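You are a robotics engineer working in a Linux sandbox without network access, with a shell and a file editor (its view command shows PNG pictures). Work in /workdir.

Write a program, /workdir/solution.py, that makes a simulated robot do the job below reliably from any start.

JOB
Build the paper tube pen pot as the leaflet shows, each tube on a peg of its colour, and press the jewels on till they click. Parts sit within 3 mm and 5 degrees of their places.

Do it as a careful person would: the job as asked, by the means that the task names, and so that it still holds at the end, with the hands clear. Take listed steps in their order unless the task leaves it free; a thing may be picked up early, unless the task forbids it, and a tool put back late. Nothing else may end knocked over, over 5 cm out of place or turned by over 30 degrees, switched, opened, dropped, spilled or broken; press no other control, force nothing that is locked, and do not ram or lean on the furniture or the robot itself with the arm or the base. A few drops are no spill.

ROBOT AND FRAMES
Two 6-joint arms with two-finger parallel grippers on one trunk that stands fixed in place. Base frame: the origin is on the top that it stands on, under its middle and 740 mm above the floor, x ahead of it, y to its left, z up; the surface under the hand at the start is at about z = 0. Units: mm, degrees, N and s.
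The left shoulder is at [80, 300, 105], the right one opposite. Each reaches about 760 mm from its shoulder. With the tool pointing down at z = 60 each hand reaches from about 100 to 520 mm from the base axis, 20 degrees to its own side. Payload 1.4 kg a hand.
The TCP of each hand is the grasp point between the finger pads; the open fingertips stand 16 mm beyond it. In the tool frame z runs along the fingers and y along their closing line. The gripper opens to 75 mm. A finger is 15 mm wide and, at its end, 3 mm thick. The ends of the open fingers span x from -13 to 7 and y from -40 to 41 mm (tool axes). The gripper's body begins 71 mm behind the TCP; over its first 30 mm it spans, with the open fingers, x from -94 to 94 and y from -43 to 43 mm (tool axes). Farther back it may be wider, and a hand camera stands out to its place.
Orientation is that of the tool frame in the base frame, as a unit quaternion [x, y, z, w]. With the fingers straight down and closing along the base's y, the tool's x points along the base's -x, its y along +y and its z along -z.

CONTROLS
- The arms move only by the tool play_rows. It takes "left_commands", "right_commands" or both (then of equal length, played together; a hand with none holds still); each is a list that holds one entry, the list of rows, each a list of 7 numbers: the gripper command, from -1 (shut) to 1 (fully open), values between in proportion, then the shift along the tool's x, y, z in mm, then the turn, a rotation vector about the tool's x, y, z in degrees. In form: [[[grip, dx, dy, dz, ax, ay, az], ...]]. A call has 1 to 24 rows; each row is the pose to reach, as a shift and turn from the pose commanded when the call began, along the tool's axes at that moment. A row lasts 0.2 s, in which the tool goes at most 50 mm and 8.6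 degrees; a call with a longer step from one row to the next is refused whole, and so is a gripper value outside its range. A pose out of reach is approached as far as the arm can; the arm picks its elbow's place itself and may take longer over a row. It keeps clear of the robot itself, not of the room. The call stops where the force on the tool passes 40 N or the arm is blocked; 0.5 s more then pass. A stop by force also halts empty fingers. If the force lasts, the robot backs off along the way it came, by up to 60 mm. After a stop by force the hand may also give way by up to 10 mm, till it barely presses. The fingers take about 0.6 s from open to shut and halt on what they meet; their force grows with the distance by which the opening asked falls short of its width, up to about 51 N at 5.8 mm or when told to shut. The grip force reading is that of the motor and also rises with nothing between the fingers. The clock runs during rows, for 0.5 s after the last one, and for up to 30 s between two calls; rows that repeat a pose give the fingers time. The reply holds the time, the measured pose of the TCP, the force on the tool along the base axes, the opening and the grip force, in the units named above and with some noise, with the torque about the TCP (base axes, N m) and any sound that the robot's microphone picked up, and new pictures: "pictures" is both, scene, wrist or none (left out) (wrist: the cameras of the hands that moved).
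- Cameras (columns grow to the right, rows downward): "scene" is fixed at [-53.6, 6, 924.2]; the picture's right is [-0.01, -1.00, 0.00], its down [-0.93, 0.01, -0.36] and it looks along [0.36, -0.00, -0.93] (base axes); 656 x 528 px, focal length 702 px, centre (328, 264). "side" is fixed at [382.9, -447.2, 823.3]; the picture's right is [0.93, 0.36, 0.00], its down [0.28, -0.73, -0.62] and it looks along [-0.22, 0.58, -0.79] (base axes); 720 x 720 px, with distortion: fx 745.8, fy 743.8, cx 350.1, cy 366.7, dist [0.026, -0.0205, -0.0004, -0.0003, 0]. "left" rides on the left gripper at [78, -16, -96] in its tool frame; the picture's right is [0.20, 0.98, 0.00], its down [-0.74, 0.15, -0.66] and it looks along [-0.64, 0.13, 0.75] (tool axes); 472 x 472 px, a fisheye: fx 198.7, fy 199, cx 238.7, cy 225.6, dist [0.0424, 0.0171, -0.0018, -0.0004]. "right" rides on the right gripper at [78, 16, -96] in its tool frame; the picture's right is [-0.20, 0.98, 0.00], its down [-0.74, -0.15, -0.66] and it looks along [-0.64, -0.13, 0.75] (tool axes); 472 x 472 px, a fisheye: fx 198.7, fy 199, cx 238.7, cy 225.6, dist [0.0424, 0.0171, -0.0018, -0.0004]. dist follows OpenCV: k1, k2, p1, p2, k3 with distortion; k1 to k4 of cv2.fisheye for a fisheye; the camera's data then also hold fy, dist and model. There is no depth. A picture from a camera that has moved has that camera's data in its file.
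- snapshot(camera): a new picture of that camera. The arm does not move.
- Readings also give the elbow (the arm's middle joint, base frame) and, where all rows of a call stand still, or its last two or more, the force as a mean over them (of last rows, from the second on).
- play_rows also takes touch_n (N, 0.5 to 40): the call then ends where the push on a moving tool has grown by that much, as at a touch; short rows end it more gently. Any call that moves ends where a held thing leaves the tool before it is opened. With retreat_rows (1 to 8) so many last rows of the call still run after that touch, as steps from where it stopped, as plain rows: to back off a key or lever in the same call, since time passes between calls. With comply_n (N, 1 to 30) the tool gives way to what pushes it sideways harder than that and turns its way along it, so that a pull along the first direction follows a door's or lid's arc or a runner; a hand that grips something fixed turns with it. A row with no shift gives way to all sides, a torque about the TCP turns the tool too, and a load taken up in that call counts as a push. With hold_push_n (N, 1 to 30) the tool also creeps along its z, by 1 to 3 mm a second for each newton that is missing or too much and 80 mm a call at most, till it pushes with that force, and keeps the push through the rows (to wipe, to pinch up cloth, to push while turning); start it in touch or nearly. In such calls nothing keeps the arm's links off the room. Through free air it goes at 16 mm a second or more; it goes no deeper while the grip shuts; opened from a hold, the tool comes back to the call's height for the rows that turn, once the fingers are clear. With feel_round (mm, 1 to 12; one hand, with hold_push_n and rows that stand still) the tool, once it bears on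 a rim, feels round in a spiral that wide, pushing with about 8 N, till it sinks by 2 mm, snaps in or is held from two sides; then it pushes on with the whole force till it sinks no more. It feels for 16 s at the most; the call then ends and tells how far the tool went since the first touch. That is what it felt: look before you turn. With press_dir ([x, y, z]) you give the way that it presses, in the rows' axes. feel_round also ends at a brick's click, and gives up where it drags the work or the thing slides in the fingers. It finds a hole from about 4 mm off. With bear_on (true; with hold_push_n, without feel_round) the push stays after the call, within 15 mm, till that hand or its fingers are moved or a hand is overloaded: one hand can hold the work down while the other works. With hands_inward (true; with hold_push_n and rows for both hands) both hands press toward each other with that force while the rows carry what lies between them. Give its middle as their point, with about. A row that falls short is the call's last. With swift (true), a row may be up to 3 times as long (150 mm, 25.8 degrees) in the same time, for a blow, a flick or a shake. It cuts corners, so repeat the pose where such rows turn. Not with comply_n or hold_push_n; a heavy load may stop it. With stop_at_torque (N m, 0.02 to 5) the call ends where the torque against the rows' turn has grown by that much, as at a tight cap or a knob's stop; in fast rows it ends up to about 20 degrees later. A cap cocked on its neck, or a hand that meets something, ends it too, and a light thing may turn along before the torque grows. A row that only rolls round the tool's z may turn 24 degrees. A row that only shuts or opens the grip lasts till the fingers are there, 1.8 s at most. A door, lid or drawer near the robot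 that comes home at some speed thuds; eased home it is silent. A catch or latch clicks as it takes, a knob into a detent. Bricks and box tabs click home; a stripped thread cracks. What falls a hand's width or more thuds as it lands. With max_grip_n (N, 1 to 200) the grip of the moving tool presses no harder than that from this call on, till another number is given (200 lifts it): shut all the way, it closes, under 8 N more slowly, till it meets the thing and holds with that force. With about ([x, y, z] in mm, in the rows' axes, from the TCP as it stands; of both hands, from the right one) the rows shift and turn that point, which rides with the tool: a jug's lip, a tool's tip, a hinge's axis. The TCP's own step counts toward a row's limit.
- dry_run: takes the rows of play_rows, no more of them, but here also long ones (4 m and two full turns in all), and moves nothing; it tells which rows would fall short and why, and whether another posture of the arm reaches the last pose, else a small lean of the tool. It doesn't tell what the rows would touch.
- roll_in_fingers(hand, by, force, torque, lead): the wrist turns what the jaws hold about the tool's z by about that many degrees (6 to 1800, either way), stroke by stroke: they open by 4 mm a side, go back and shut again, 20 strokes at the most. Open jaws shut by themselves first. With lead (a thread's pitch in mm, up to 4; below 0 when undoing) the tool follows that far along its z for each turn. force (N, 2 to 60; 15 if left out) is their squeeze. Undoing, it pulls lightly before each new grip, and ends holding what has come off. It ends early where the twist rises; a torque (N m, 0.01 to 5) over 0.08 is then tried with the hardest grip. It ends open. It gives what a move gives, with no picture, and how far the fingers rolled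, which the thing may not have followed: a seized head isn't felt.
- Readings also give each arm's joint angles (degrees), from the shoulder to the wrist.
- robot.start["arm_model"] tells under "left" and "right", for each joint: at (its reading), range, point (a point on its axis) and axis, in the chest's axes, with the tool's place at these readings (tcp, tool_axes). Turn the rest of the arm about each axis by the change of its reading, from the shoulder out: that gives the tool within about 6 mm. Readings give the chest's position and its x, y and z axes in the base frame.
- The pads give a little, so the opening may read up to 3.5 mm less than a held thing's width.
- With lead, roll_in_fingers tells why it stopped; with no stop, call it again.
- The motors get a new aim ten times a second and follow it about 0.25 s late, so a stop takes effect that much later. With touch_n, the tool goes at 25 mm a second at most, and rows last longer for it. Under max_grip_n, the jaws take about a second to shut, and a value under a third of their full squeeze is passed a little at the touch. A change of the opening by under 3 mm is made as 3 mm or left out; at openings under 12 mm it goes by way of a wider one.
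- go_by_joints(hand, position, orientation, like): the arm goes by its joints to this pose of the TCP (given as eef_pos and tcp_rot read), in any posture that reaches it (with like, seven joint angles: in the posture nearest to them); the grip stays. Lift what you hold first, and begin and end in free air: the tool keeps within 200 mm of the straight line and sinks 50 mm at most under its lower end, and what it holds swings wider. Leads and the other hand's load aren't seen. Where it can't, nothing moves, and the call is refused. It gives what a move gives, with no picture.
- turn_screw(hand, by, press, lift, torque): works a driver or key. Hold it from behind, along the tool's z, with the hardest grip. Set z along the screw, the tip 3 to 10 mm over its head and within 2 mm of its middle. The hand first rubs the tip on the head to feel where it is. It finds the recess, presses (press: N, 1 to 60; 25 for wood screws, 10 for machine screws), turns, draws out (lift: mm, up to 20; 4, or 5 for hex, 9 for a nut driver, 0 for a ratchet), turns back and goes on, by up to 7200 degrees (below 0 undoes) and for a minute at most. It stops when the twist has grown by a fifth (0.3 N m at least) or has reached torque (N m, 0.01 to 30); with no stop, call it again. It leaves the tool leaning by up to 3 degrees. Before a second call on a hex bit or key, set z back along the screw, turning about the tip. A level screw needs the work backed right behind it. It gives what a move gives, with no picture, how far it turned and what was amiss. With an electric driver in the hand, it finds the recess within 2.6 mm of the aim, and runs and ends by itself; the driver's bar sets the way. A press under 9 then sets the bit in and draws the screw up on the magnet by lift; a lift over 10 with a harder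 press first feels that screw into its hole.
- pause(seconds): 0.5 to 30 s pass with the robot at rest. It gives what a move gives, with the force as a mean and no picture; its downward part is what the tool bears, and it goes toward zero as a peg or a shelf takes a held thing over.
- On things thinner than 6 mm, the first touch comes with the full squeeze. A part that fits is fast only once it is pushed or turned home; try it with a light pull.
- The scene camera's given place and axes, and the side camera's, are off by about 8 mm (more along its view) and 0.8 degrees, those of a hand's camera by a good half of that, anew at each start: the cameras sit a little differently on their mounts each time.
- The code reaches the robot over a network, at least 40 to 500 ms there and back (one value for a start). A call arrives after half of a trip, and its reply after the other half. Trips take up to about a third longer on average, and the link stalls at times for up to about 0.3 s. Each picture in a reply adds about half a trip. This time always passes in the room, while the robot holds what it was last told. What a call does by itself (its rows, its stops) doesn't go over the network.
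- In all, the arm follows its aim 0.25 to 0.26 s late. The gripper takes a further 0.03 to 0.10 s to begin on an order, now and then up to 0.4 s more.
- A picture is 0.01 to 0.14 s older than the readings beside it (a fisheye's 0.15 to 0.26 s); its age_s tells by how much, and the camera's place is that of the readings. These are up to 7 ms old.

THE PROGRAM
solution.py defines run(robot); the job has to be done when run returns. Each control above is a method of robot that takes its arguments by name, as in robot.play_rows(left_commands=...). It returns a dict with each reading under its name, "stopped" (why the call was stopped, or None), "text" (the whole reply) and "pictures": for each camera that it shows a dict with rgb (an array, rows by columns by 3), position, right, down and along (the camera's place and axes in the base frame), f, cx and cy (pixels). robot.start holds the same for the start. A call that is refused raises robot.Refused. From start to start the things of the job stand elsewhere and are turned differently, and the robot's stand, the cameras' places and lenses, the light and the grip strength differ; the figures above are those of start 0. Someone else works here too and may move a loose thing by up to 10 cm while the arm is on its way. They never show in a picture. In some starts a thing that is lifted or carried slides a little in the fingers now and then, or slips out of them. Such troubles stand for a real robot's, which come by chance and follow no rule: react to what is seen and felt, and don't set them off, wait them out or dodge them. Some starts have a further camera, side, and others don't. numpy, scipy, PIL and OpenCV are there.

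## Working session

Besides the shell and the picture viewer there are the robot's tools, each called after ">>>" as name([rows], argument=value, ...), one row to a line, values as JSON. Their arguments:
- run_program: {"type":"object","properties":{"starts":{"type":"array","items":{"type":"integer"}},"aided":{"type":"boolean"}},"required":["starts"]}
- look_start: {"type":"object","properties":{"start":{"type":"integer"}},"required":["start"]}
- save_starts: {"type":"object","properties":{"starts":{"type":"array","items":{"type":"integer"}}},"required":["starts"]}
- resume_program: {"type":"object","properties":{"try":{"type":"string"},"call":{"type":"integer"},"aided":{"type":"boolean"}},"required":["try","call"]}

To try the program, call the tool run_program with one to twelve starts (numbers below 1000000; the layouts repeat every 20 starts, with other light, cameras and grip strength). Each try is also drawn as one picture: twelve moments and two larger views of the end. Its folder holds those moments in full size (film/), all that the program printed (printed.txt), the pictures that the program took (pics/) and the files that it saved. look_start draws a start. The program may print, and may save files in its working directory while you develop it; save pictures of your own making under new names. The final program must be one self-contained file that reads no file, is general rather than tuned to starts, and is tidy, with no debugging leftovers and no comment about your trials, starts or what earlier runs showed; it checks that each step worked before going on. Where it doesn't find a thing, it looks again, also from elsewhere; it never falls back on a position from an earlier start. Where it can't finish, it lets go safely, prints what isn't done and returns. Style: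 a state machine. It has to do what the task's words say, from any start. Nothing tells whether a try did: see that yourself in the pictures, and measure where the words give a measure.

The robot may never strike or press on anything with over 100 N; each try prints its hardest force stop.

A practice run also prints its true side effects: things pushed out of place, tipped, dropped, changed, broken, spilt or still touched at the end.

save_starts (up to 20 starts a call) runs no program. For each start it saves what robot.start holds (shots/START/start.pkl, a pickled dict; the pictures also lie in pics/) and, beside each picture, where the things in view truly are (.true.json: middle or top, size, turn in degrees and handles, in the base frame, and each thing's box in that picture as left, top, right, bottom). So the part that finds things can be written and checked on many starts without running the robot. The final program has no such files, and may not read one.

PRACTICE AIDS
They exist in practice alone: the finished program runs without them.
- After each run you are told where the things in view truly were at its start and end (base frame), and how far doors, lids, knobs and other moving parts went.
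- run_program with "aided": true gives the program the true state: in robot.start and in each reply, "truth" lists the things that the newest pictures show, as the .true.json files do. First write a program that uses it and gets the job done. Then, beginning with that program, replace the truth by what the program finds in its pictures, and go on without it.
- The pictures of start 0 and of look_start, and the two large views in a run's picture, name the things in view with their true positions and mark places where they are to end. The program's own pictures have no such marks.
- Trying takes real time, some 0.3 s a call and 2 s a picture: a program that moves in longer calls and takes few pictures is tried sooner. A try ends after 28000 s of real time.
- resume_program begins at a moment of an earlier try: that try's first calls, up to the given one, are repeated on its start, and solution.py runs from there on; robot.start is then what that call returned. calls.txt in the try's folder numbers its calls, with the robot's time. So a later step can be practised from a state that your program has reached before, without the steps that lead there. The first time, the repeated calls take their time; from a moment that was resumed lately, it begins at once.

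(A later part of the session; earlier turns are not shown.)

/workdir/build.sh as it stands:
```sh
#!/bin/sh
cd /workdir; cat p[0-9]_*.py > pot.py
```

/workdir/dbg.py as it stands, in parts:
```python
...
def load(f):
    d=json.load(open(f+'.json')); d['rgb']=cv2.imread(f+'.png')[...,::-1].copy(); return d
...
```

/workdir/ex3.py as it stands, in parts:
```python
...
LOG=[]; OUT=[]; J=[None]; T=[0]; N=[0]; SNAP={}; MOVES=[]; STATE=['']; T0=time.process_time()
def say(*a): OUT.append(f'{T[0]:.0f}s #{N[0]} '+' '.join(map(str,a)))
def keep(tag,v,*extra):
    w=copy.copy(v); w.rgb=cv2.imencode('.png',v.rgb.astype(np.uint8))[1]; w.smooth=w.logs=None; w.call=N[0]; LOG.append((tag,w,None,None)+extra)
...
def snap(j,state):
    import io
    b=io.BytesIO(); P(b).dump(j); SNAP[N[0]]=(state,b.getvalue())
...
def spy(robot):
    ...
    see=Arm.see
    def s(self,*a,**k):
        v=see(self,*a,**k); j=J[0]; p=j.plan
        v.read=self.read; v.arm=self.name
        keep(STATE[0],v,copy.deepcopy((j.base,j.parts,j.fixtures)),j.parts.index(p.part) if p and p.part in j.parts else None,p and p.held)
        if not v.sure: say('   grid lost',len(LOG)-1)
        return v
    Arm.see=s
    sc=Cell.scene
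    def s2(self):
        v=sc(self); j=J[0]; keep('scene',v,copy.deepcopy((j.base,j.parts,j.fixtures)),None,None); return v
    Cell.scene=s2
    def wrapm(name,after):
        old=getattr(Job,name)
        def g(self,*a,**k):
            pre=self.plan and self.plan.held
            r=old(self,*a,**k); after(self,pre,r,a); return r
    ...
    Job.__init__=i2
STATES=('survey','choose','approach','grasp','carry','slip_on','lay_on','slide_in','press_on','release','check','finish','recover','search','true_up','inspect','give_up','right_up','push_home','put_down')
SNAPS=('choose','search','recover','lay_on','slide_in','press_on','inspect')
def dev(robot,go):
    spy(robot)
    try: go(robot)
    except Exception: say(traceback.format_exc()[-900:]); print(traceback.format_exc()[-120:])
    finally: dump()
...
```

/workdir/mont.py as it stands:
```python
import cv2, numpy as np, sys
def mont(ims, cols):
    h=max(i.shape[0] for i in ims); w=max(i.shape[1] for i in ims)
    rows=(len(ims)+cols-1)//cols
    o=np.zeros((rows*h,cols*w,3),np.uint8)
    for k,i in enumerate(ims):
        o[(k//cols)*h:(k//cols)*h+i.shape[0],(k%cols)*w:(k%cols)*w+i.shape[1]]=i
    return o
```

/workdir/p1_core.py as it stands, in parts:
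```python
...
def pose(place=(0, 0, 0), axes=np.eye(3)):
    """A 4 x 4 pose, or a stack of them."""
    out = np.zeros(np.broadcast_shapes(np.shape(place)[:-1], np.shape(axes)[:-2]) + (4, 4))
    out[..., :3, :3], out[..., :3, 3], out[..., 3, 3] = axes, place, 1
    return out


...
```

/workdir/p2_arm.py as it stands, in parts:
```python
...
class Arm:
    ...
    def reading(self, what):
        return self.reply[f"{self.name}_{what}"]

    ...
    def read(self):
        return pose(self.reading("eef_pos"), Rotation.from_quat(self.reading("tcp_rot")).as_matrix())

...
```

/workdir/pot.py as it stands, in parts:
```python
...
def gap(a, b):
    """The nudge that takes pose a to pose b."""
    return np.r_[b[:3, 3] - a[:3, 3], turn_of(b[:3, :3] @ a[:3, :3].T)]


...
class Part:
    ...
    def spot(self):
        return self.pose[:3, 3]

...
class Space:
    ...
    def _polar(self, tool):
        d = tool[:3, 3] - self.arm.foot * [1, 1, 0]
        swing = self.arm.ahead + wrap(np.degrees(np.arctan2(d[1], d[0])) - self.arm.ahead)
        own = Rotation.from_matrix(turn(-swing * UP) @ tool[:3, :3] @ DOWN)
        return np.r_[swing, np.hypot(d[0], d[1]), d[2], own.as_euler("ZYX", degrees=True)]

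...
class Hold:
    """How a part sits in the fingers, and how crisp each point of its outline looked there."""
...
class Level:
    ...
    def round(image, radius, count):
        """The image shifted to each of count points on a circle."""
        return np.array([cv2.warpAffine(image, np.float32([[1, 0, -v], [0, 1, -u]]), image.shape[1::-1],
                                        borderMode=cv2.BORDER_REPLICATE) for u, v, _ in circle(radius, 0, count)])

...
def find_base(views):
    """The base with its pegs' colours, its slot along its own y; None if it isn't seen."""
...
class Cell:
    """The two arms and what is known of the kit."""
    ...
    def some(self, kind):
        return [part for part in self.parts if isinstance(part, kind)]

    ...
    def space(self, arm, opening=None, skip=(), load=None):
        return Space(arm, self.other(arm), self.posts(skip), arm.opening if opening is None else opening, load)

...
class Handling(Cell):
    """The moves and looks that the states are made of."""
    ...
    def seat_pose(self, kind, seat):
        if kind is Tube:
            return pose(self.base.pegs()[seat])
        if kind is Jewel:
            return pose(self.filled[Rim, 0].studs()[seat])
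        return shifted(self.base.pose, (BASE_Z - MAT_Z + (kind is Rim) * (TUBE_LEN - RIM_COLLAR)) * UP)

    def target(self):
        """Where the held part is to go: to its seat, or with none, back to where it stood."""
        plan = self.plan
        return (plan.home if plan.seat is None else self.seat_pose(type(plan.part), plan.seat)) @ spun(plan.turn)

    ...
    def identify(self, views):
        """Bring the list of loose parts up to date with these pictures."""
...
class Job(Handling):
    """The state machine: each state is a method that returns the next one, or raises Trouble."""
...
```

```bash
cd /workdir && cat p7_states.py
```

```text
class Plan:
    """Which arm takes a part how, where the part goes, and how it sits in the fingers."""

    def __init__(self, cost, arm, part, grip):
        self.cost, self.arm, self.part, self.grip = cost, arm, part, grip
        self.home, self.seat, self.turn = part.pose, None, 0.0
        self.hold = self.held = None
        self.slid, self.tries = False, 0


def line_cost(space, tools, heights, margin=2.5):
    """The cost of going straight up from each tool pose."""
    flat = tools.reshape(-1, 4, 4)
    total = np.zeros(len(flat))
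    for height in sorted(heights, reverse=True):
        live = np.isfinite(total)
        if live.any():
            cost = space.cost(shifted(flat[live], height * UP), 8.0 if height == max(heights) else margin)
            total[live] = np.maximum(total[live], cost)
    return total.reshape(tools.shape[:-2])


class Handling(Cell):
    """The moves and looks that the states are made of."""

    def __init__(self, robot):
        super().__init__(robot)
        self.plan, self.filled, self.shunned = None, {}, []

    def steps_left(self):
        """The leaflet's steps that aren't done: each its kind of part, the colour and the free seats."""
        steps = [(Tube, c, [i for i in range(12) if self.base.peg_colours[i] == c]) for c in COLOURS]
        steps += [(Rim, None, [0]), (Divider, None, [0]), (Jewel, None, range(4))]
        steps = [(kind, colour, [i for i in seats if (kind, i) not in self.filled]) for kind, colour, seats in steps]
        return [step for step in steps if step[2]]

    def free_seats(self):
        return self.steps_left()[0][2]

    def seat_pose(self, kind, seat):
        if kind is Tube:
            return pose(self.base.pegs()[seat])
        if kind is Jewel:
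            return pose(self.filled[Rim, 0].studs()[seat])
        return shifted(self.base.pose, (BASE_Z - MAT_Z + (kind is Rim) * (TUBE_LEN - RIM_COLLAR)) * UP)

    def target(self):
        """Where the held part is to go: to its seat, or with none, back to where it stood."""
        plan = self.plan
        return (plan.home if plan.seat is None else self.seat_pose(type(plan.part), plan.seat)) @ spun(plan.turn)

    def height(self):
        return self.plan.part.spot[2] - self.target()[2, 3]

    def tool_for(self, height, aside=0.0):
        """The tool's pose that holds the part at this height over its target, and this far outside it."""
        target = self.target()
        outward = unit((target[:3, 3] - self.base.spot) * [1, 1, 0])
        return shifted(target, height * UP + aside * outward) @ inverse(self.plan.held)

    def identify(self, views):
        """Bring the list of loose parts up to date with these pictures."""
        self.parts = [part for part in self.parts if part.placed or refit(part, views, 2, self.posts([part])) > 0.66]
        for kind, find, count in ((Tube, find_tubes, 12), (Divider, find_dividers, 1), (Rim, find_rims, 1),
                                  (Jewel, find_jewels, 4)):
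            for part in find(views, self.posts) if len(self.some(kind)) < count else ():
                if len(self.some(kind)) < count and all(length((part.spot - p.spot)[:2]) > 15 for p in self.some(kind)):
                    self.parts.append(part)

    # -- planning

    def dislike(self, tools):
        """A cost for tool poses like those with which this step has failed."""
        eyes = apply(tools, [[80, 0, -100]])[..., 0, :]
        return sum(3 * np.exp(-(length(eyes - apply(t, [80, 0, -100])) / 45) ** 2) for t in self.shunned)

    def put_costs(self, arm, parts, seats, ways):
        """For each seat, the cost of setting a part down on it with each of these tool poses (the part's frame)."""
        kind = type(parts[0])
        space = self.space(arm, kind.width + 13, parts + self.some(Rim) * (kind is Jewel))
        tools = np.array([self.seat_pose(kind, seat) @ ways for seat in seats])
        costs = line_cost(space, tools, kind.drop) + self.dislike(tools)
        if kind is Jewel:
            feet = np.array([self.seat_pose(kind, seat)[:3, 3] for seat in seats])[:, None, None]
            sight = feet + np.linspace(0.1, 0.6, 11)[:, None] * ((tools @ arm.mount)[:, :, None, :3, 3] - feet)
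            costs += np.clip(2 - post_gaps(sight, space.posts).min(-1) / 4, 0, 3)
        return costs

    def weigh(self, arm, parts, seats):
        """The best way for this arm to bring one of the parts to one of the seats."""
        kind = type(parts[0])
        ways = spun(kind.turns)[:, None] @ kind.grips
        bias = np.abs(np.degrees(np.arccos(-kind.grips[:, 2, 2])) - kind.pitch[0]) / kind.pitch[1]
        takes = np.array([line_cost(self.space(arm, kind.opening, [part]), part.pose @ ways, kind.lift)
                          + self.dislike(part.pose @ ways) for part in parts])
        total = takes.min((0, 1)) + self.put_costs(arm, parts, seats, ways).min((0, 1)) + bias
        g = total.argmin()
        p, t = np.unravel_index(takes[..., g].argmin(), takes.shape[:2])
        return Plan(total[g], arm, parts[p], ways[t, g])

    # -- looking

    def resight(self, part, views):
        """Make sure that a loose part still stands where it stood, and refine its place."""
        posts = self.posts([part])
        if min(refit(part, views, 4, posts), rate(part, views[-1], posts)) < 0.45:
            raise Trouble(f"the {part.name} isn't where it was")
        if isinstance(part, Rim):
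            turn_to_studs(part, views, 10)

    def holds(self):
        plan = self.plan
        return plan.arm.grip < 0 and abs(plan.arm.opening + 1 - plan.part.width) < min(3.5, plan.part.width / 2)

    def watch(self, view, clear=True):
        """Find how the part sits in the fingers now; only clear of the pot does a picture tell a slide for sure."""
        plan = self.plan
        part, posts = plan.part, self.posts([plan.part])
        if not self.holds():
            raise Trouble(f"the {part.name} left the fingers")
        part.pose = view.tool @ plan.hold.pose
        other, gain = plan.hold.slide(view, posts)
        slid = gain > 0.06 and (clear or isinstance(part, Rim))
        if gain > 0.16 and not slid:
            raise Trouble(f"the {part.name} seems to have slid in the fingers")
        part.pose = other if slid else part.pose
        found = fit(part, [view], part.play * (1 + slid), view.tool @ PADS, posts=posts)[0]
        if length(apply(found, part.balls[:, :3]) - apply(part.pose, part.balls[:, :3])).max() > 0.5:
            part.pose = found
        if isinstance(part, Rim):
            turn_to_studs(part, [view], 15)
        if slid:
            plan.hold, plan.slid = Hold(part, view, posts), True
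        plan.held = inverse(view.tool) @ part.pose

    def follow_rim(self, view):
        """Find the rim on the pot, and by its bare studs how it is turned."""
        plan, rim = self.plan, self.filled[Rim, 0]
        rim.pose = shifted(rim.pose, (self.seat_pose(Rim, 0)[2, 3] - rim.spot[2]) * UP)
        if refit(rim, [view], 3, [p for part in self.some(Divider) + self.some(Jewel) for p in part.posts()]) < 0.4:
            raise Trouble("the rim isn't seen on the pot")
        bare = [i for i in self.free_seats() if i != plan.seat or self.height() > 13]
        if bare:
            turn_to_studs(rim, [view], 10, bare, [p for part in self.filled.values() if part is not rim for p in part.posts()])

    def look(self, view):
        self.watch(view, clear=False)
        if isinstance(self.plan.part, Jewel) and self.plan.seat is not None:
            self.follow_rim(view)

    def find_placed(self, views):
        """Fit the part that was let go; returns how well its outline lies and whether it is in its place."""
        part = self.plan.part
        part.pose = self.target()
        part.pose, quality = fit(part, views, np.array([0.7, 0.7, 3, 0.5, 0.5, 0.5]), search=part.misfits,
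                                 posts=self.posts([part]))
        if isinstance(part, Rim):
            turn_to_studs(part, views, 15)
        miss = gap(self.target(), part.pose)
        return quality, isinstance(part, Jewel) or (length(miss[:2]) < 2.6 and miss[2] < 3 and length(miss[3:]) < 3.5)

    # -- moving

    def settle(self, arm, goal, within=0.8, **options):
        """Move to goal(view), looking anew after each move, till the tool is there."""
        target = goal(None)
        for _ in range(5):
            why = arm.go([target], **options)
            if why:
                raise Trouble(f"the {arm.name} hand was stopped: {why}")
            target = goal(arm.see())
            miss = gap(arm.tool, target)
            if length(miss[:3] * [1, 1, 0.6]) < within and length(miss[3:]) < 0.8:
                break

    def bring(self, height, aside=0.0):
        """Carry the part through free air to this height over its target."""
        plan = self.plan
        load = np.c_[apply(plan.held, plan.part.balls[:, :3]), plan.part.balls[:, 3]]
        self.travel(plan.arm, self.tool_for(height, aside), self.space(plan.arm, None, [plan.part], load))
        view = plan.arm.see()
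        self.watch(view)
        return view

    def hover(self, height, aside=0.0, within=0.8, offset=(0, 0, 0)):
        def goal(view):
            if view:
                self.look(view)
            return shifted(self.tool_for(height, aside), offset)

        self.settle(self.plan.arm, goal, within, speed=15, touch_n=8)

    def sink(self, height, touch=6.0, speed=4.0, offset=(0, 0, 0)):
        """Lower the part to this height over its target; returns the height at which it has stopped."""
        arm = self.plan.arm
        arm.go([shifted(self.tool_for(height), offset)], speed=speed, touch_n=touch)
        self.look(arm.see())
        return self.height()

    def press(self, arm):
        """Press straight down, harder by steps till a click is heard, and ease off."""
        give, pressed = arm.chain.give(arm.read), 0
        while not arm.clicked and pressed < 42 and arm.reading("contact_force")[2] < 29:
            step = 6 if pressed else 12
            if arm.play([nudged(arm.read, step * give)], speed=3, rest=3, look=False, slack=30):
                pressed = 0
                break
            pressed += step
        arm.play([nudged(arm.read, -pressed * give)], speed=5, slack=30)
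        self.look(arm.see())

    def let_go(self):
        plan = self.plan
        plan.arm.play([], opening=plan.part.width + 13, rest=3, look=False)
        plan.hold = plan.held = None
        plan.arm.go([shifted(plan.arm.tool, 20 * UP), shifted(plan.arm.tool, 45 * UP)], speed=12)

    @staticmethod
    def rise(arm):
        """Take the hand straight up, clear of the parts if its reach allows."""
        tools = shifted(arm.tool, np.arange(10.0, 150, 10)[:, None] * UP)
        reach = np.cumprod(arm.posture(tools)[0] > 1).astype(bool) & (tools[:, 2, 3] < 260)
        if reach.any():
            arm.go(tools[reach][-1:], speed=20)


class Job(Handling):
    """The state machine: each state is a method that returns the next one, or raises Trouble."""

    PATIENCE = 9

    def __init__(self, robot):
        super().__init__(robot)
        self.failures, self.trouble = 0, None

    def work(self, state):
        while state:
            try:
                state = state()
            except (Trouble, self.robot.Refused, np.linalg.LinAlgError) as trouble:
                self.failures += 1
                if self.failures <= self.PATIENCE:
                    self.trouble, state = trouble, self.recover
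                else:
                    state = {1: self.give_up, 2: self.finish}.get(self.failures - self.PATIENCE, self.report)

    def begin(self):
        """Find the mat with the fixed cameras."""
        found = {c: find_mat(self.snapshot(c)) for c in ("scene", "side") if c in self.robot.start["pictures"]}
        found = {camera: poses for camera, poses in found.items() if poses}
        if not found:
            raise Trouble("the mat isn't seen")
        mats = [mat for mat, _ in found.values()]
        apart = gap(mats[0], mats[-1])
        mat = nudged(mats[0], apart / 2 * (length(apart) < 35))
        self.arms = [Arm(self.robot, name, mat) for name in ("left", "right")]
        self.fixed = dict([(camera, eye) for camera, (_, eye) in found.items()][:1])
        return self.survey

    def survey(self):
        """Calibrate the hands' cameras and find the kit."""
        views = []
        for arm in self.arms:
            views += self.calibrate(arm, 30.0 * bool(self.failures))
            self.park(arm)
        views += self.overview()
        self.base = find_base(views)
        if self.base is None:
            raise Trouble("the pot's base isn't seen")
        self.identify(views)
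        self.fixtures += [post(t.spot, t.spot, 7, MAT_Z + 30) for t in self.some(Tube)]
        for card in self.some(Divider):
            self.fixtures += [post(*apply(card.pose, [[x, -17, 0], [x, 17, 0]]), 4.5, MAT_Z + 20) for x in (-4, 4)]
        return self.choose

    def search(self):
        """Look for the loose parts anew."""
        views, self.plan = [], None
        for arm in sorted(self.arms, key=lambda a: length(a.tool[:2, 3])):
            self.park(self.other(arm))
            views += [arm.see(view) for view in self.look_over(arm, 30.0)]
            self.park(arm)
        views += self.overview()
        refit(self.base, views, 3, self.posts([self.base]))
        self.identify(views)
        return self.choose

    def choose(self):
        """Pick the next part, the arm and the grip."""
        if not self.steps_left():
            return self.finish
        kind, colour, seats = self.steps_left()[0]
        parts = [part for part in self.some(kind) if part.colour == colour and not part.placed]
        last, self.plan = self.plan and self.plan.arm, None
        if not parts:
            raise Trouble(f"no {kind.name} for this step is seen")
        plans = [self.weigh(arm, parts, seats) for arm in self.arms]
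        if last and min(p.cost for p in plans) > 5:
            self.park(last)
            plans = [self.weigh(arm, parts, seats) for arm in self.arms]
        plan = min(plans, key=lambda p: p.cost + 1.0 * (p.arm is not last))
        if not np.isfinite(plan.cost):
            raise Trouble(f"no arm can bring a {kind.name} to its place")
        self.park(self.other(plan.arm))
        self.plan = plan
        return self.approach

    def approach(self):
        """Bring the open fingers over the part."""
        plan = self.plan
        arm, part = plan.arm, plan.part
        top = 45 if plan.seat is not None else 62 if isinstance(part, Tube) else part.lift[-1]
        self.travel(arm, shifted(part.pose @ plan.grip, top * UP), self.space(arm, max(arm.opening, part.opening)),
                    opening=part.opening)
        views = [arm.see()]
        self.resight(part, views)

        def above(view):
            if view:
                self.resight(part, views + [view])
            return shifted(part.pose @ plan.grip, 30 * UP)

        self.settle(arm, above, 2.0, speed=25)
        return self.grasp

    def grasp(self):
        """Close the fingers on the part, and lift it unless it is only to be set right in its seat."""
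        plan = self.plan
        arm, part, posts = plan.arm, plan.part, self.posts([plan.part])

        def onto(view):
            if view and rate(part, view, posts) < 0.3:
                raise Trouble(f"the {part.name} isn't between the fingers")
            return part.pose @ plan.grip

        self.settle(arm, onto, 1.2, speed=8, touch_n=10)
        arm.play([], opening=0, rest=3, max_grip_n=part.squeeze)
        view, arm.clicked = arm.see(), False
        if not self.holds():
            raise Trouble(f"the fingers missed the {part.name}")
        refit(part, [view], 3, posts)
        plan.hold = Hold(part, view, posts)
        plan.held = plan.hold.pose
        if plan.seat is not None:
            return self.fitting()
        plan.home = part.pose
        arm.go([shifted(arm.tool, h * UP) for h in part.lift[1:]], speed=20)
        self.watch(arm.see())
        return self.carry

    def carry(self):
        """Bring the part over the free seat that suits the arm best."""
        plan = self.plan
        part, seats, held = plan.part, self.free_seats(), plan.held
        if plan.slid and part.regrip and self.failures < 3:
            raise Trouble(f"the {part.name} slid in the fingers")
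        costs = self.put_costs(plan.arm, [part], seats, spun(part.turns) @ inverse(held))
        if not np.isfinite(costs.min()):
            raise Trouble(f"the {part.name} sits too askew in the fingers")
        s, t = np.unravel_index(costs.argmin(), costs.shape)
        plan.seat, plan.turn, hold = seats[s], part.turns[t], plan.hold
        view = self.bring(part.drop[-1], 7 * isinstance(part, Tube))
        refit(self.base, [view], 1, self.posts([self.base]))
        return self.fitting() if plan.hold is hold else self.carry

    def fitting(self):
        return {Tube: self.slip_on, Rim: self.lay_on, Divider: self.slide_in, Jewel: self.press_on}[type(self.plan.part)]

    def slip_on(self):
        """Slip the tube over its peg, far enough for the peg to guide it home."""
        if self.height() > 60:
            self.hover(100, 7, 3.0)
            self.hover(50, 7, 4.0)
        for offset in np.vstack([np.zeros((2, 3)), circle(2, 0, 3)]):
            self.hover(41, 0, 1.2, offset)
            if self.sink(20, offset=offset) < 27:
                if self.plan.tries:
                    self.sink(10, offset=offset)
                return self.release
        raise Trouble("the tube doesn't go on its peg")

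    def lay_on(self):
        """Lay the rim on the tubes, its collar between them."""
        self.hover(13)
        for _ in range(4):
            self.hover(3)
            self.sink(-1.5)
            miss = gap(self.plan.part.pose, self.target())
            if length(miss[:3] * [1, 1, 0.7]) < 1.4 and length(miss[3:]) < 2:
                return self.release
        raise Trouble("the rim doesn't sit on the tubes")

    def slide_in(self):
        """Slide the divider down through the rim into its slot."""
        for along in (0, 0, 2.5, -2.5):
            offset = along * self.base.pose[:3, 1]
            if self.height() > 45:
                self.hover(106, offset=offset)
                self.sink(36, 10, 5, offset)
            if self.height() < 45:
                self.hover(35, offset=offset)
                if self.sink(-1, offset=offset) < 13:
                    return self.release
        raise Trouble("the divider doesn't go in")

    def press_on(self):
        """Set the jewel on its stud, feeling for it along the camera's line of sight, and press till it clicks."""
        arm = self.plan.arm
        self.hover(15, within=1.5)
        ahead = unit(-arm.tool[:3, 0] * [1, 1, 0])
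        for along in (0, 0, 1.4, -1.4, 0, 2.8, -2.8):
            self.hover(7.5, within=0.6, offset=along * ahead)
            if self.sink(0, 4, 2, along * ahead) < 2.6:
                self.press(arm)
            if arm.clicked:
                return self.true_up
        raise Trouble("the jewel doesn't click on")

    def true_up(self):
        """The jewel is fast on the rim: by it, set the rim right on the tubes."""
        plan, rim = self.plan, self.filled[Rim, 0]
        for _ in range(4):
            ours, stud = ((p - rim.spot) @ [1, 1j, 0] for p in (plan.part.spot, rim.studs()[plan.seat]))
            rim.pose = rim.pose @ spun(np.angle(ours / stud, deg=True))
            miss = gap(rim.pose, self.seat_pose(Rim, 0)) * [1, 1, 0, 0, 0, 0]
            miss[5] = wrap(np.angle((self.base.pose[:2, 0] @ [1, 1j]) / (rim.pose[:2, 0] @ [1, 1j]), deg=True), 90)
            if length(miss[:2]) < 1.2 and abs(miss[5]) < 1.5:
                break
            righted = nudged(rim.pose, miss)
            plan.arm.go([righted @ inverse(rim.pose) @ plan.arm.tool], speed=2, touch_n=8)
            rim.pose = righted
            self.look(plan.arm.see())
        return self.release

    def release(self):
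        self.let_go()
        return self.check

    def check(self):
        """See that the part is in its place, from up to three sides; if it is a little off, take hold of it again."""
        plan = self.plan
        arm, part, views = plan.arm, plan.part, [plan.arm.see()]
        while True:
            quality, right = self.find_placed(views)
            if quality > 0.55 and right and len(views) > isinstance(part, Divider):
                part.placed, self.filled[type(part), plan.seat] = True, part
                self.failures, self.shunned = 0, []
                return self.choose
            if len(views) == 3 or not self.peer(arm, part.spot, shun=views):
                break
            views.append(arm.see())
        if quality > 0.55 and plan.tries < 3:
            plan.tries += 1
            return self.approach
        raise Trouble(f"the {part.name} isn't in its place")

    def put_back(self):
        """Set the part down where it was taken from."""
        plan = self.plan
        arm, part, plan.seat = plan.arm, plan.part, None
        costs = line_cost(self.space(arm, part.width + 13, [part]), plan.home @ spun(part.turns) @ inverse(plan.held), part.lift)
        plan.turn = part.turns[costs.argmin()]
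        if not np.isfinite(costs.min()):
            plan.held = inverse(plan.grip)
            self.travel(arm, self.tool_for(part.lift[-1]), self.space(arm, None, [part]))
            arm.go([self.tool_for(0)], speed=8, touch_n=5)
        else:
            self.bring(part.lift[-1])
            self.hover(40)
            self.sink(-2, 5)
        self.let_go()
        self.parts.remove(part)
        return self.search if self.failures <= self.PATIENCE else self.finish

    def recover(self):
        """After trouble: try again with the part that is held, or else look for the parts anew."""
        plan = self.plan
        if plan is None:
            return self.search if self.base else self.survey if self.arms else self.begin
        arm, part = plan.arm, plan.part
        if plan.hold and self.holds():
            if isinstance(part, Jewel) and arm.clicked:
                return self.release
            self.shunned.append(arm.tool)
            plan.tries += 1
            self.rise(arm)
            self.watch(arm.see())
            return self.put_back if plan.tries > 2 or (plan.slid and part.regrip and self.failures < 3) else self.carry
        self.shunned.append(part.pose @ plan.grip)
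        arm.play([], opening=part.opening, rest=2, look=False)
        plan.hold = plan.held = None
        self.rise(arm)
        return self.search

    def give_up(self):
        plan = self.plan
        if plan and plan.hold and self.holds() and not plan.arm.clicked:
            self.rise(plan.arm)
            return self.put_back
        return self.finish

    def finish(self):
        """Leave the work with empty hands."""
        plan = self.plan
        if plan and plan.arm.grip < 0:
            plan.arm.go([shifted(plan.arm.tool, (MAT_Z + 10 - plan.arm.tool[2, 3]) * UP)], speed=8, touch_n=4)
            self.let_go()
            self.rise(plan.arm)
        for arm in sorted(self.arms, key=lambda a: -length(a.tool[:2, 3])):
            self.park(arm)
        return self.report

    def report(self):
        left = [f"{len(seats)} {colour + ' ' if colour else ''}{kind.name}" for kind, colour, seats in self.steps_left()
                ] if self.base else ["everything"]
        print(f"Not done: {', '.join(left)} ({self.trouble})." if left else "The pen pot is built.")


def run(robot):
    job = Job(robot)
    job.work(job.begin)
```

```bash
cd /workdir && python3 - <<'E'
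s=open('ex3.py').read()
a=s.index("    sc=Cell.scene"); b=s.index("STATES=(")
new='''    sc=Cell.overview
    def s2(self):
        vs=sc(self); j=J[0]
        for v in vs: keep('scene',v,copy.deepcopy((j.base,j.parts,j.fixtures)),None,None)
        return vs
    Cell.overview=s2
    def wrapm(name,after,cls=Handling):
        old=getattr(cls,name)
        def g(self,*a,**k):
            pre=self.plan and self.plan.held
            r=old(self,*a,**k); after(self,pre,r,a); return r
        setattr(cls,name,g)
    sl=Hold.slide
    def sl2(self,view,posts):
        r=sl(self,view,posts); GAIN[0]=r[1]; return r
    Hold.slide=sl2
    def aw(j,pre,r,a):
        p=j.plan; st=j.target()
        say(f'    watch v{len(LOG)-1} d={gap(pre,p.held)} gain={GAIN[0]:.2f}{" SLID" if p.slid else ""} op={p.arm.opening} off={p.part.spot-st[:3,3]} tilt={p.part.tilt:.1f} F={p.arm.reading("contact_force")}')
    wrapm('watch',aw)
    def ar(j,pre,r,a): say('      rim',gap(j.seat_pose(Rim,0),j.filled[Rim,0].pose),'off',j.plan.part.spot-j.seat_pose(Jewel,j.plan.seat)[:3,3])
    wrapm('follow_rim',ar)
    def ap(j,pre,r,a): say(f'  placed v{len(LOG)-1}',gap(j.target(),j.plan.part.pose),round(r[0],2),r[1])
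    wrapm('find_placed',ap)
    for name in [n for n in STATES if hasattr(Job,n)]:
        def mk(name):
            old=getattr(Job,name)
            def g(self):
                STATE[0]=name
                if name in SNAPS: snap(self,name)
                if name in HOOK: HOOK[name](self)
                try: r=old(self)
                except Exception as e:
                    say('TROUBLE in',name,repr(e),f'v{len(LOG)-1}'); raise
                p=self.plan
                if name in ('survey','search'): say(name,[(x.name[0],x.colour and x.colour[0]) for x in self.parts if x.name!='tube'],len(self.some(Tube)),f'v{len(LOG)-1}')
                if name=='choose' and p and r==self.approach:
                    t=p.part.pose@p.grip; c=self.space(p.arm)._polar(t)
                    say(f'CHOOSE {p.arm.name} {p.part.colour or ""} {p.part.name} at {p.part.spot[:2]} cost {p.cost:.1f} rel {c[3]:.0f} pitch {-c[4]:.0f}')
                if name=='carry': say(f'  carry seat {p.seat} turn {p.turn}')
                if name in ('put_back','recover','give_up'): say('STATE',name,'->',r.__name__)
                return r
            g.__name__=name
            setattr(Job,name,g)
        mk(name)
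    init=Job.__init__
    def i2(self,*a,**k): J[0]=self; self.plan=None; init(self,*a,**k)
    Job.__init__=i2
GAIN=[0]; HOOK={}
'''
s=s[:a]+new+s[b:]
a=s.index("STATES=("); b=s.index("def dev(")
s=s[:a]+'''STATES=('begin','survey','choose','approach','grasp','carry','slip_on','lay_on','slide_in','press_on','release','check','finish','recover','search','true_up','inspect','give_up','put_back','report')
SNAPS=('choose','search','recover','lay_on','slide_in','press_on','inspect','carry','finish')
'''+s[b:]
s=s.replace("p and p.held)","p and p.held)")
open('ex3.py','w').write(s)
E
cat > solution.py <<'E'
import sys
sys.path.insert(0,'/workdir')
from ex3 import *
def run(robot):
    dev(robot,pot.run)
E
./build.sh; python3 -c "import ex3"; cat fake.py t8.py t10.py; ls runs | tail -20
```

```text
# kinematic stand-in for planning tests
from pot import *; from dbg import *
class Fake:
    def __init__(s,k): s.start=start(k); s.state=dict(s.start); s.rows=0
    def play_rows(s,**k):
        for n in ('left','right'):
            if n+'_commands' in k:
                r=k[n+'_commands'][0][-1]; s.rows+=len(k[n+'_commands'][0])
                t=pose(s.state[n+'_eef_pos'],Rotation.from_quat(s.state[n+'_tcp_rot']).as_matrix())@pose(r[1:4],turn(r[4:]))
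                s.state[n+'_eef_pos']=t[:3,3]; s.state[n+'_tcp_rot']=Rotation.from_matrix(t[:3,:3]).as_quat(); s.state[n+'_opening']=(r[0]+1)*37.5
        return dict(s.state,pictures={},stopped=None)
import os
def mats():
    if not os.path.exists('/workdir/mats.pkl'): pickle.dump([find_mat(View(start(s)['pictures']['scene'])) for s in range(20)],open('/workdir/mats.pkl','wb'))
    return pickle.load(open('/workdir/mats.pkl','rb'))
from fake import *
import time
np.set_printoptions(precision=0)
for s,(m,e) in enumerate(mats()):
    R=Fake(s); c=Cell(R,m,e); t=time.time(); o=f'{s} '
    for a in c.arms:
        o+=f'| foot{a.foot[:2]} c0={c.space(a).clearance(a.tool[None])[0][0]:.0f} '
        try:
            for u,v in ((140,140),(0,170),(20,30),(150,20)):
                g=c.vantage(a,np.array([u,a.side*v]),margin=25.)
                if g is None: o+='none '; continue
                n=R.rows; c.travel(a,g,margin=20.); p=c.space(a)._polar(g); o+=f'{R.rows-n}:{p[3]:.0f},{-p[4]:.0f} '
            n=R.rows; c.park(a); o+=f'park {R.rows-n} {c.space(a)._polar(a.tool)[:3]}'
        except Trouble as x: o+=str(x)
    print(o,round(time.time()-t,1))
from pot import *; from dbg import *
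import time,sys,glob
np.set_printoptions(precision=1)
for f in sys.argv[1:]:
    V=[v for v in loadlog(f+'/log.pkl') if v.tag in ('left','right','scene')][:9]; t=time.time(); print(f)
    b=find_base(V); print(' base',b.spot,gap(np.eye(4),b.pose)[5].round(1),''.join(c[0] for c in b.peg_colours),round(time.time()-t,1))
    P=b.posts(); T=find_tubes(V,P); print(' tubes',len(T),''.join(t.colour[0] for t in sorted(T,key=lambda t:(round(t.spot[0]/30),t.spot[1]))),'min',np.min([x.rating for x in T],0).round(2).tolist(), 'dev',np.mean([[min(t.spot[0]-15,t.spot[0]+40,key=abs),wrap(abs(t.spot[1])-115,53)*np.sign(t.spot[1])] for t in T],0),round(time.time()-t,1))
    P+=[p for x in T for p in x.posts()]
    d=find_divider(V,P); print(' div',d.spot,gap(np.eye(4),d.pose)[5].round(1),np.round(d.rating,2).tolist(),round(time.time()-t,1)); P+=d.posts()
    r=find_rim(V,P); print(' rim',r.spot,gap(np.eye(4),r.pose)[5].round(1),np.round(r.rating,2).tolist(),round(time.time()-t,1))
    print(' jew',[(j.spot[:2].round(1).tolist(),np.round(j.rating,2).tolist()) for j in find_jewels(V,P)],round(time.time()-t,1))
010_start28
010_start33
010_start35
010_start36
011_start0
012_start0
012_start41
012_start42
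012_start43
013_start0
014_start41
014_start43
015_start40
015_start44
015_start45
015_start47
015_start48
015_start53
015_start55
015_start63
```

```bash
cd /workdir && cat dbg.py | head -60; cat t16.py; cat > t10.py <<'E'
from pot import *; from dbg import *
import time,sys,glob,pickle
np.set_printoptions(precision=1,suppress=True)
def views(f,tags=None):
    L=pickle.load(open(f+'/log.pkl','rb')); out=[]
    for e in L:
        v=e[1]; v.rgb=cv2.imdecode(v.rgb,1).astype(np.float32); v.smooth=cv2.GaussianBlur(v.rgb,(0,0),0.6); v.logs=np.log(v.smooth+12); v.tag=e[0]; out.append(v)
        if e[0]=='scene': break
    return out
for f in sys.argv[1:]:
    V=views(f); n=len(V)-1
    # each arm's pictures are seen twice
    W=[]
    for a in ('left','right'):
        x=[v for v in V if getattr(v,'arm',None)==a]; W+=x[len(x)//2:]
    W.append(V[-1]); t=time.time()
    h=Handling(None); h.base=find_base(W); h.identify(W)
    print(f,len(W),''.join(c[0] for c in h.base.peg_colours),''.join(sorted(p.colour[0] for p in h.some(Tube))),[(p.name[0],p.spot[:2].round().tolist()) for p in h.parts if p.name!='tube'],round(time.time()-t,1))
E
python3 t10.py runs/015_*
```

```text
import cv2, json, pickle, numpy as np
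from mont import mont
np.set_printoptions(suppress=True,linewidth=200,precision=2)
def load(f):
    d=json.load(open(f+'.json')); d['rgb']=cv2.imread(f+'.png')[...,::-1].copy(); return d
def save(f,rgb): cv2.imwrite(f,np.ascontiguousarray(np.clip(rgb,0,255).astype(np.uint8)[...,::-1]))
def big(v,sc=2,gam=.75): return (255*(np.clip(cv2.resize(v.rgb,None,fx=sc,fy=sc,interpolation=cv2.INTER_CUBIC),0,255)/255)**gam).astype(np.uint8)
def dots(im,uv,col,sc=2,r=0):
    for p in np.reshape(uv,(-1,2)):
        if np.isfinite(p).all() and abs(p).max()<3000: cv2.circle(im,tuple(np.round((p+.5)*sc-.5).astype(int).tolist()),r,col,-1 if r==0 else 1)
def ortho(v,u0,u1,v0,v1,z,res):
    X,Y=np.meshgrid(np.arange(u1,u0,-res),np.arange(v1,v0,-res),indexing='ij')
    uv=v.project(np.stack([X,Y,np.full(X.shape,z,float)],-1)).astype(np.float32)
    return np.clip(cv2.remap(v.rgb,uv[...,0],uv[...,1],cv2.INTER_CUBIC),0,255).astype(np.uint8)
def label(im,t): cv2.putText(im,str(t),(5,20),0,.6,(255,0,0),2); return im
def start(s): return pickle.load(open(f'/workdir/shots/{s}/start.pkl','rb'))
def truth(s):
    import glob; th={}
    for f in glob.glob(f'/workdir/shots/{s}/pics/*.true.json'):
        for t in json.load(open(f))['things']: th[(t['name'],tuple(t['centre']))]=t
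    return list(th.values())
def tri(obs):
    A=np.zeros((3,3));b=np.zeros(3);R=[]
    for v,p in obs:
        d=v.own_rays(np.array(p,float))@v.pose[:3,:3].T; P=np.eye(3)-np.outer(d,d); A+=P; b+=P@v.eye; R.append((P,v.eye))
    x=np.linalg.solve(A,b); return x,[round(float(np.linalg.norm(P@(x-e))),1) for P,e in R]
def loadlog(f):
    import pot
    L=pickle.load(open(f,'rb')); out=[]
    for l in L:
        v=l[1]; v.rgb=(v.rgb if v.rgb.ndim==3 else cv2.imdecode(v.rgb,1)).astype(np.float32); v.smooth=cv2.GaussianBlur(v.rgb,(0,0),.6); v.logs=np.log(v.smooth+12)
        if not hasattr(v,'tool'): v.tool,v.opening,v.sure=l[2],l[3],True
        v.tag=l[0]; v.extra=l[4:] ; out.append(v)
    return out
def scene(s):
    import pot
    v=pot.View(start(s)['pictures']['scene']); m,e=pot.find_mat(v); return v.at(e),m
def show(v,parts,c=None,sc=4,w=500,posts=(),gam=.7):
    import pot
    im=big(v,sc,gam)
    for p in parts:
        pts,_=pot.contour(p,p.pose,v,posts); dots(im,v.project(pot.apply(p.pose,pts)),(0,255,0),sc,1)
        if p.name=='rim': dots(im,v.project(p.studs()+[0,0,2]),(255,0,0),sc,2)
    if c is None: c=pot.apply(parts[0].pose,parts[0].balls[:,:3]).mean(0) if hasattr(parts[0],'balls') else parts[0].spot
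    p=(v.project(c)*sc).astype(int); x0=np.clip(p[0]-w//2,0,max(0,im.shape[1]-w)); y0=np.clip(p[1]-w//2,0,max(0,im.shape[0]-w))
    return label(im[y0:y0+w,x0:x0+w].copy(),getattr(v,'tag',''))
def plot(series,xr,yr,w=300,h=220,title=''):
    im=np.full((h,w,3),255,np.uint8)
    f=lambda x,y:(int((x-xr[0])/(xr[1]-xr[0])*w),int(h-(y-yr[0])/(yr[1]-yr[0])*h))
    cv2.line(im,f(xr[0],0),f(xr[1],0),(180,180,180)); cv2.line(im,f(0,yr[0]),f(0,yr[1]),(180,180,180)); cv2.rectangle(im,(0,0),(w-1,h-1),(0,0,0))
    for (X,Y),c in zip(series,[(220,0,0),(0,0,220),(0,150,0),(200,120,0)]*5):
        for x,y in zip(X,Y):
            if np.isfinite(x+y): cv2.circle(im,f(np.clip(x,*xr),np.clip(y,*yr)),2,c,-1)
    cv2.putText(im,title,(3,14),0,.45,(0,0,0)); return im
def rd(r,n):
    import pot
    return pot.pose(r[n+'_eef_pos'],pot.Rotation.from_quat(r[n+'_tcp_rot']).as_matrix())
import sys
from dbg import *
from pot import *
run=sys.argv[1]; idx=list(map(int,sys.argv[2].split(','))); sc=int(sys.argv[3]) if len(sys.argv)>3 else 2
w=int(sys.argv[4]) if len(sys.argv)>4 else 500
L=loadlog(f'runs/{run}/log.pkl'); ims=[]
for i in idx:
    v=L[i]; (base,parts,fx),k,held=v.extra
    ps=[p for p in parts if p.placed and p.name in('rim',)]
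    c=None
    if k is not None:
        p=parts[k]
        if held is not None: p.pose=v.tool@held
        ps=[p]+[q for q in ps if q is not p]
    if v.tool is not None: c=apply(v.tool,[0,0,25])
    elif not ps: ps=parts
    v.tag=f'{i} {v.tag}'
    ims.append(show(v,ps,c,sc,w))
n=3 if len(ims)>4 else 2
while len(ims)%n: ims.append(ims[0]*0)
save('v/a.png',np.vstack([np.hstack(ims[i:i+n]) for i in range(0,len(ims),n)]))
runs/015_start40 9 pbggbppbggbp bbbbggggpppp [('d', [120.0, 0.0]), ('r', [154.0, 153.0]), ('j', [113.0, -140.0]), ('j', [213.0, -82.0]), ('j', [167.0, 60.0]), ('j', [147.0, -27.0])] 12.5Traceback (most recent call last):
  File "/workdir/t10.py", line 16, in <module>
    W.append(V[-1]); t=time.time()
             ~^^^^
IndexError: list index out of range
```

```bash
cd /workdir && python3 t10.py runs/015_start4[578] runs/015_start5* runs/015_start63 runs/012_start0 runs/012_start4* 2>&1 | tail -12
```

```text
runs/015_start45 9 pbggbppbggbp bbbbggggpppp [('d', [120.0, 0.0]), ('r', [130.0, 150.0]), ('j', [124.0, 73.0]), ('j', [82.0, 28.0]), ('j', [117.0, -74.0]), ('j', [54.0, 155.0])] 18.6
runs/015_start47 9 pbggbppbggbp bbbbggggpppp [('d', [120.0, 0.0]), ('r', [119.0, 212.0]), ('j', [198.0, -131.0]), ('j', [204.0, 68.0]), ('j', [180.0, 107.0]), ('j', [199.0, -64.0])] 19.9
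runs/015_start48 9 pbggbppbggbp bbbbggggpppp [('d', [120.0, -0.0]), ('r', [144.0, 166.0]), ('j', [84.0, -68.0]), ('j', [126.0, -124.0]), ('j', [195.0, -183.0]), ('j', [154.0, -33.0])] 23.0
runs/015_start53 8 pbggbppbggbp bbbbggggpppp [('d', [120.0, 0.0]), ('r', [131.0, 183.0]), ('j', [101.0, 52.0]), ('j', [87.0, 3.0]), ('j', [208.0, 68.0]), ('j', [216.0, -160.0])] 20.8
runs/015_start55 9 pbggbppbggbp bbbbggggpppp [('d', [120.0, 0.0]), ('r', [107.0, 140.0]), ('j', [102.0, -87.0]), ('j', [208.0, 177.0]), ('j', [202.0, -75.0]), ('j', [164.0, -48.0])] 23.1
runs/015_start63 8 pbggbppbggbp bbbbggggpppp [('d', [120.0, 0.0]), ('r', [150.0, 112.0]), ('j', [211.0, -75.0]), ('j', [143.0, -65.0]), ('j', [62.0, -209.0]), ('j', [162.0, -25.0])] 20.3
runs/012_start0 9 pbggbppbggbp bbbbggggpppp [('d', [120.0, 0.0]), ('r', [154.0, 153.0]), ('j', [113.0, -140.0]), ('j', [213.0, -82.0]), ('j', [167.0, 60.0]), ('j', [147.0, -27.0])] 15.9
runs/012_start41 9 pbggbppbggbp bbbbggggpppp [('d', [120.0, 0.0]), ('r', [154.0, 191.0]), ('j', [131.0, -104.0]), ('j', [111.0, -179.0]), ('j', [172.0, -120.0]), ('j', [213.0, 89.0])] 15.4
runs/012_start42 9 pbggbppbggbp bbbbggggpppp [('d', [120.0, 0.0]), ('r', [130.0, 150.0]), ('j', [151.0, -92.0]), ('j', [131.0, -140.0]), ('j', [136.0, 55.0]), ('j', [213.0, 185.0])] 14.6
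runs/012_start43 9 pbggbppbggbp bbbbggggpppp [('d', [120.0, -0.0]), ('r', [150.0, 112.0]), ('j', [143.0, -65.0]), ('j', [210.0, -75.0]), ('j', [63.0, -210.0]), ('j', [162.0, -25.0])] 17.0
```

```bash
cd /workdir && cat hs.py | head -60; cat t19.py; cat held_set.py; python3 - <<'E'
import json,glob
f=sorted(glob.glob('/workdir/shots/0/pics/*.true.json'))[0]
for t in json.load(open(f))['things']: print(t)
E
```

```text
from dbg import *
from pot import *
H=pickle.load(open('/workdir/held.pkl','rb'))
def get(o):
    v=copy.copy(o['v']); v.rgb=cv2.imdecode(v.rgb,1).astype(np.float32); v.smooth=cv2.GaussianBlur(v.rgb,(0,0),.6); v.logs=np.log(v.smooth+12)
    p=copy.copy(o['part']); p.pose=v.tool@o['held']; return v,p
from hs import *
import collections,sys
def search(part,view,pivot,posts,ref,slides,scale):
    points,crisp0=ref
    lines=points
    keep=~hidden(view,apply(part.pose,lines[:,0]),posts); lines=lines[keep]; c0=crisp0[keep]
    if len(lines)<5: return part.pose,0.
    here,on=(view.project(apply(part.pose,lines[:,0]+k*lines[:,1])) for k in (0,.1)); normals=unit(on-here)[:,::-1]*[1,-1]
    places=pivot@nudged(np.eye(4),slides)@inverse(pivot)@part.pose
    px=view.project(apply(places,lines[:,0]))
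    w=np.minimum(((px-here)*normals).sum(-1).std(0),3.)
    sc=np.minimum(crispness(part,view,px,normals,1.3),c0)@w/max(w@c0,30)
    size=length(slides/scale)
    sc=sc-0.05*size
    null=sc[size<0.45].max()
    k=sc.argmax()
    return places[k],sc[k]-null
def refof(p,v,posts):
    lines=p.outline(apply(inverse(p.pose),v.eye)); lines=lines[~hidden(v,apply(p.pose,lines[:,0]),posts)]
    here,on=(v.project(apply(p.pose,lines[:,0]+k*lines[:,1])) for k in (0,.1)); normals=unit(on-here)[:,::-1]*[1,-1]
    return lines,crispness(p,v,here,normals,1.3)
scale=np.array([4,4,5,10,10,10.])
rng=np.random.default_rng(0)
R=collections.defaultdict(list); T=collections.defaultdict(list)
for o in H:
    v,p=get(o); pivot=v.tool@pose([0,0,9])
    if o['n']==0:
        p.pose,_=fit(p,[v],p.play,pivot,posts=o['posts']); held=inverse(v.tool)@p.pose; ref=refof(p,v,o['posts'])
        p.pose=v.tool@o['held']
    else: p.pose=v.tool@held
    true=p.pose
    pl,g=search(p,v,pivot,o['posts'],ref,p.slides,scale)
    R[p.name,o['tag'] in('grasp','carry')].append((round(g,2),o['run'],o['i']))
    if o['tag']=='carry':
      for _ in range(1 if p.name=='tube' else 8):
        x=np.array([rng.normal()*2.5,0,rng.uniform(0,7),0,rng.normal()*7,0])
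        p.pose=pivot@inverse(nudged(np.eye(4),x))@inverse(pivot)@true
        e0=length(gap(p.pose,true)[:2])
        pl,g=search(p,v,pivot,o['posts'],ref,p.slides,scale)
        if g>0.1: p.pose=pl
        p.pose,q=fit(p,[v],p.play*(2 if g>.1 else 1),pivot,posts=o['posts'])
        d=gap(p.pose,true); T[p.name].append((e0,g,length(d[:2]),abs(d[2]),length(d[3:])))
for k,r in R.items(): print(k,len(r),sorted(r,reverse=True)[:8])
for k,t in T.items():
    t=np.array(t); print(k,len(t),'det',(t[:,1]>.1).mean(),'\n',np.percentile(t,[50,75,90,100],axis=0))
from dbg import *
from pot import *
import glob,pickle
out=[]
for f in sorted(glob.glob('runs/015_*/log.pkl')):
    L=pickle.load(open(f,'rb')); first=None; n=0
    for i,l in enumerate(L):
        v=l[1]; (base,parts,fx),k,held=l[4:]
        if held is None or k is None: first=None; continue
        if first is None: first=held; n=0
        p=parts[k]
        if any(q.name=='rim' and abs(np.linalg.det(q.pose)-1)>1e-3 for q in parts): continue
        posts=fx+[x for q in [base]+parts if q is not p for x in q.posts()]
        out.append(dict(run=f[14:16],i=i,tag=l[0],n=n,v=v,part=p,held=first,cur=held,posts=posts)); n+=1
pickle.dump(out,open('held.pkl','wb')); print(len(out))
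import collections; print(collections.Counter((o['part'].name,o['tag']) for o in out))
{'name': 'gold paper tube', 'centre': [254.0, 215.0, 53.0], 'size': [20.0, 19.0, 90.0], 'yaw': -90.0, 'tilt': 0, 'foot_top_z': [8.0, 98.0], 'box': [124, -14, 184, 26]}
{'name': 'black paper tube', 'centre': [199.0, 162.0, 53.0], 'size': [20.0, 19.0, 90.0], 'yaw': -90.0, 'tilt': 0, 'foot_top_z': [8.0, 98.0]}
{'name': 'purple paper tube', 'centre': [199.0, -121.0, 53.0], 'size': [20.0, 19.0, 90.0], 'yaw': -90.0, 'tilt': 0, 'foot_top_z': [8.0, 98.0]}
{'name': 'purple paper tube', 'centre': [254.0, 268.0, 53.0], 'size': [20.0, 19.0, 90.0], 'yaw': -90.0, 'tilt': 0, 'foot_top_z': [8.0, 98.0], 'box': [204, -18, 241, 19]}
{'name': 'black paper tube', 'centre': [254.0, -121.0, 53.0], 'size': [20.0, 19.0, 90.0], 'yaw': -90.0, 'tilt': 0, 'foot_top_z': [8.0, 98.0]}
{'name': 'gold paper tube', 'centre': [199.0, 268.0, 53.0], 'size': [20.0, 19.0, 90.0], 'yaw': -90.0, 'tilt': 0, 'foot_top_z': [8.0, 98.0]}
{'name': 'gold paper tube', 'centre': [199.0, -68.0, 53.0], 'size': [20.0, 19.0, 90.0], 'yaw': -90.0, 'tilt': 0, 'foot_top_z': [8.0, 98.0]}
{'name': 'black paper tube', 'centre': [199.0, -174.0, 53.0], 'size': [20.0, 19.0, 90.0], 'yaw': -90.0, 'tilt': 0, 'foot_top_z': [8.0, 98.0]}
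{'name': 'purple paper tube', 'centre': [254.0, -174.0, 53.0], 'size': [20.0, 19.0, 90.0], 'yaw': -90.0, 'tilt': 0, 'foot_top_z': [8.0, 98.0]}
{'name': 'purple paper tube', 'centre': [199.0, 215.0, 53.0], 'size': [20.0, 19.0, 90.0], 'yaw': -90.0, 'tilt': 0, 'foot_top_z': [8.0, 98.0]}
{'name': 'black paper tube', 'centre': [254.0, 162.0, 53.0], 'size': [20.0, 19.0, 90.0], 'yaw': -90.0, 'tilt': 0, 'foot_top_z': [8.0, 98.0], 'box': [73, -3, 132, 37]}
{'name': 'gold paper tube', 'centre': [254.0, -68.0, 53.0], 'size': [20.0, 19.0, 90.0], 'yaw': -90.0, 'tilt': 0, 'foot_top_z': [8.0, 98.0]}
{'name': 'glitter rim', 'centre': [393.0, 200.0, 20.0], 'size': [104.0, 104.0, 23.0], 'yaw': -102.0, 'tilt': 0, 'foot_top_z': [8.0, 31.0], 'box': [95, 87, 202, 196]}
{'name': 'pot divider', 'centre': [359.0, 47.0, 68.0], 'size': [50.0, 3.0, 120.0], 'yaw': -90.0, 'tilt': 0, 'foot_top_z': [8.0, 128.0], 'box': [4, 113, 56, 145]}
{'name': 'red jewel', 'centre': [406.0, 107.0, 16.0], 'size': [18.0, 18.0, 16.0], 'yaw': -178.0, 'tilt': 0, 'foot_top_z': [8.0, 24.0], 'box': [73, 146, 93, 166]}
{'name': 'red jewel', 'centre': [452.0, -35.0, 16.0], 'size': [18.0, 18.0, 16.0], 'yaw': 99.0, 'tilt': 0, 'foot_top_z': [8.0, 24.0], 'box': [17, 180, 31, 195]}
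```

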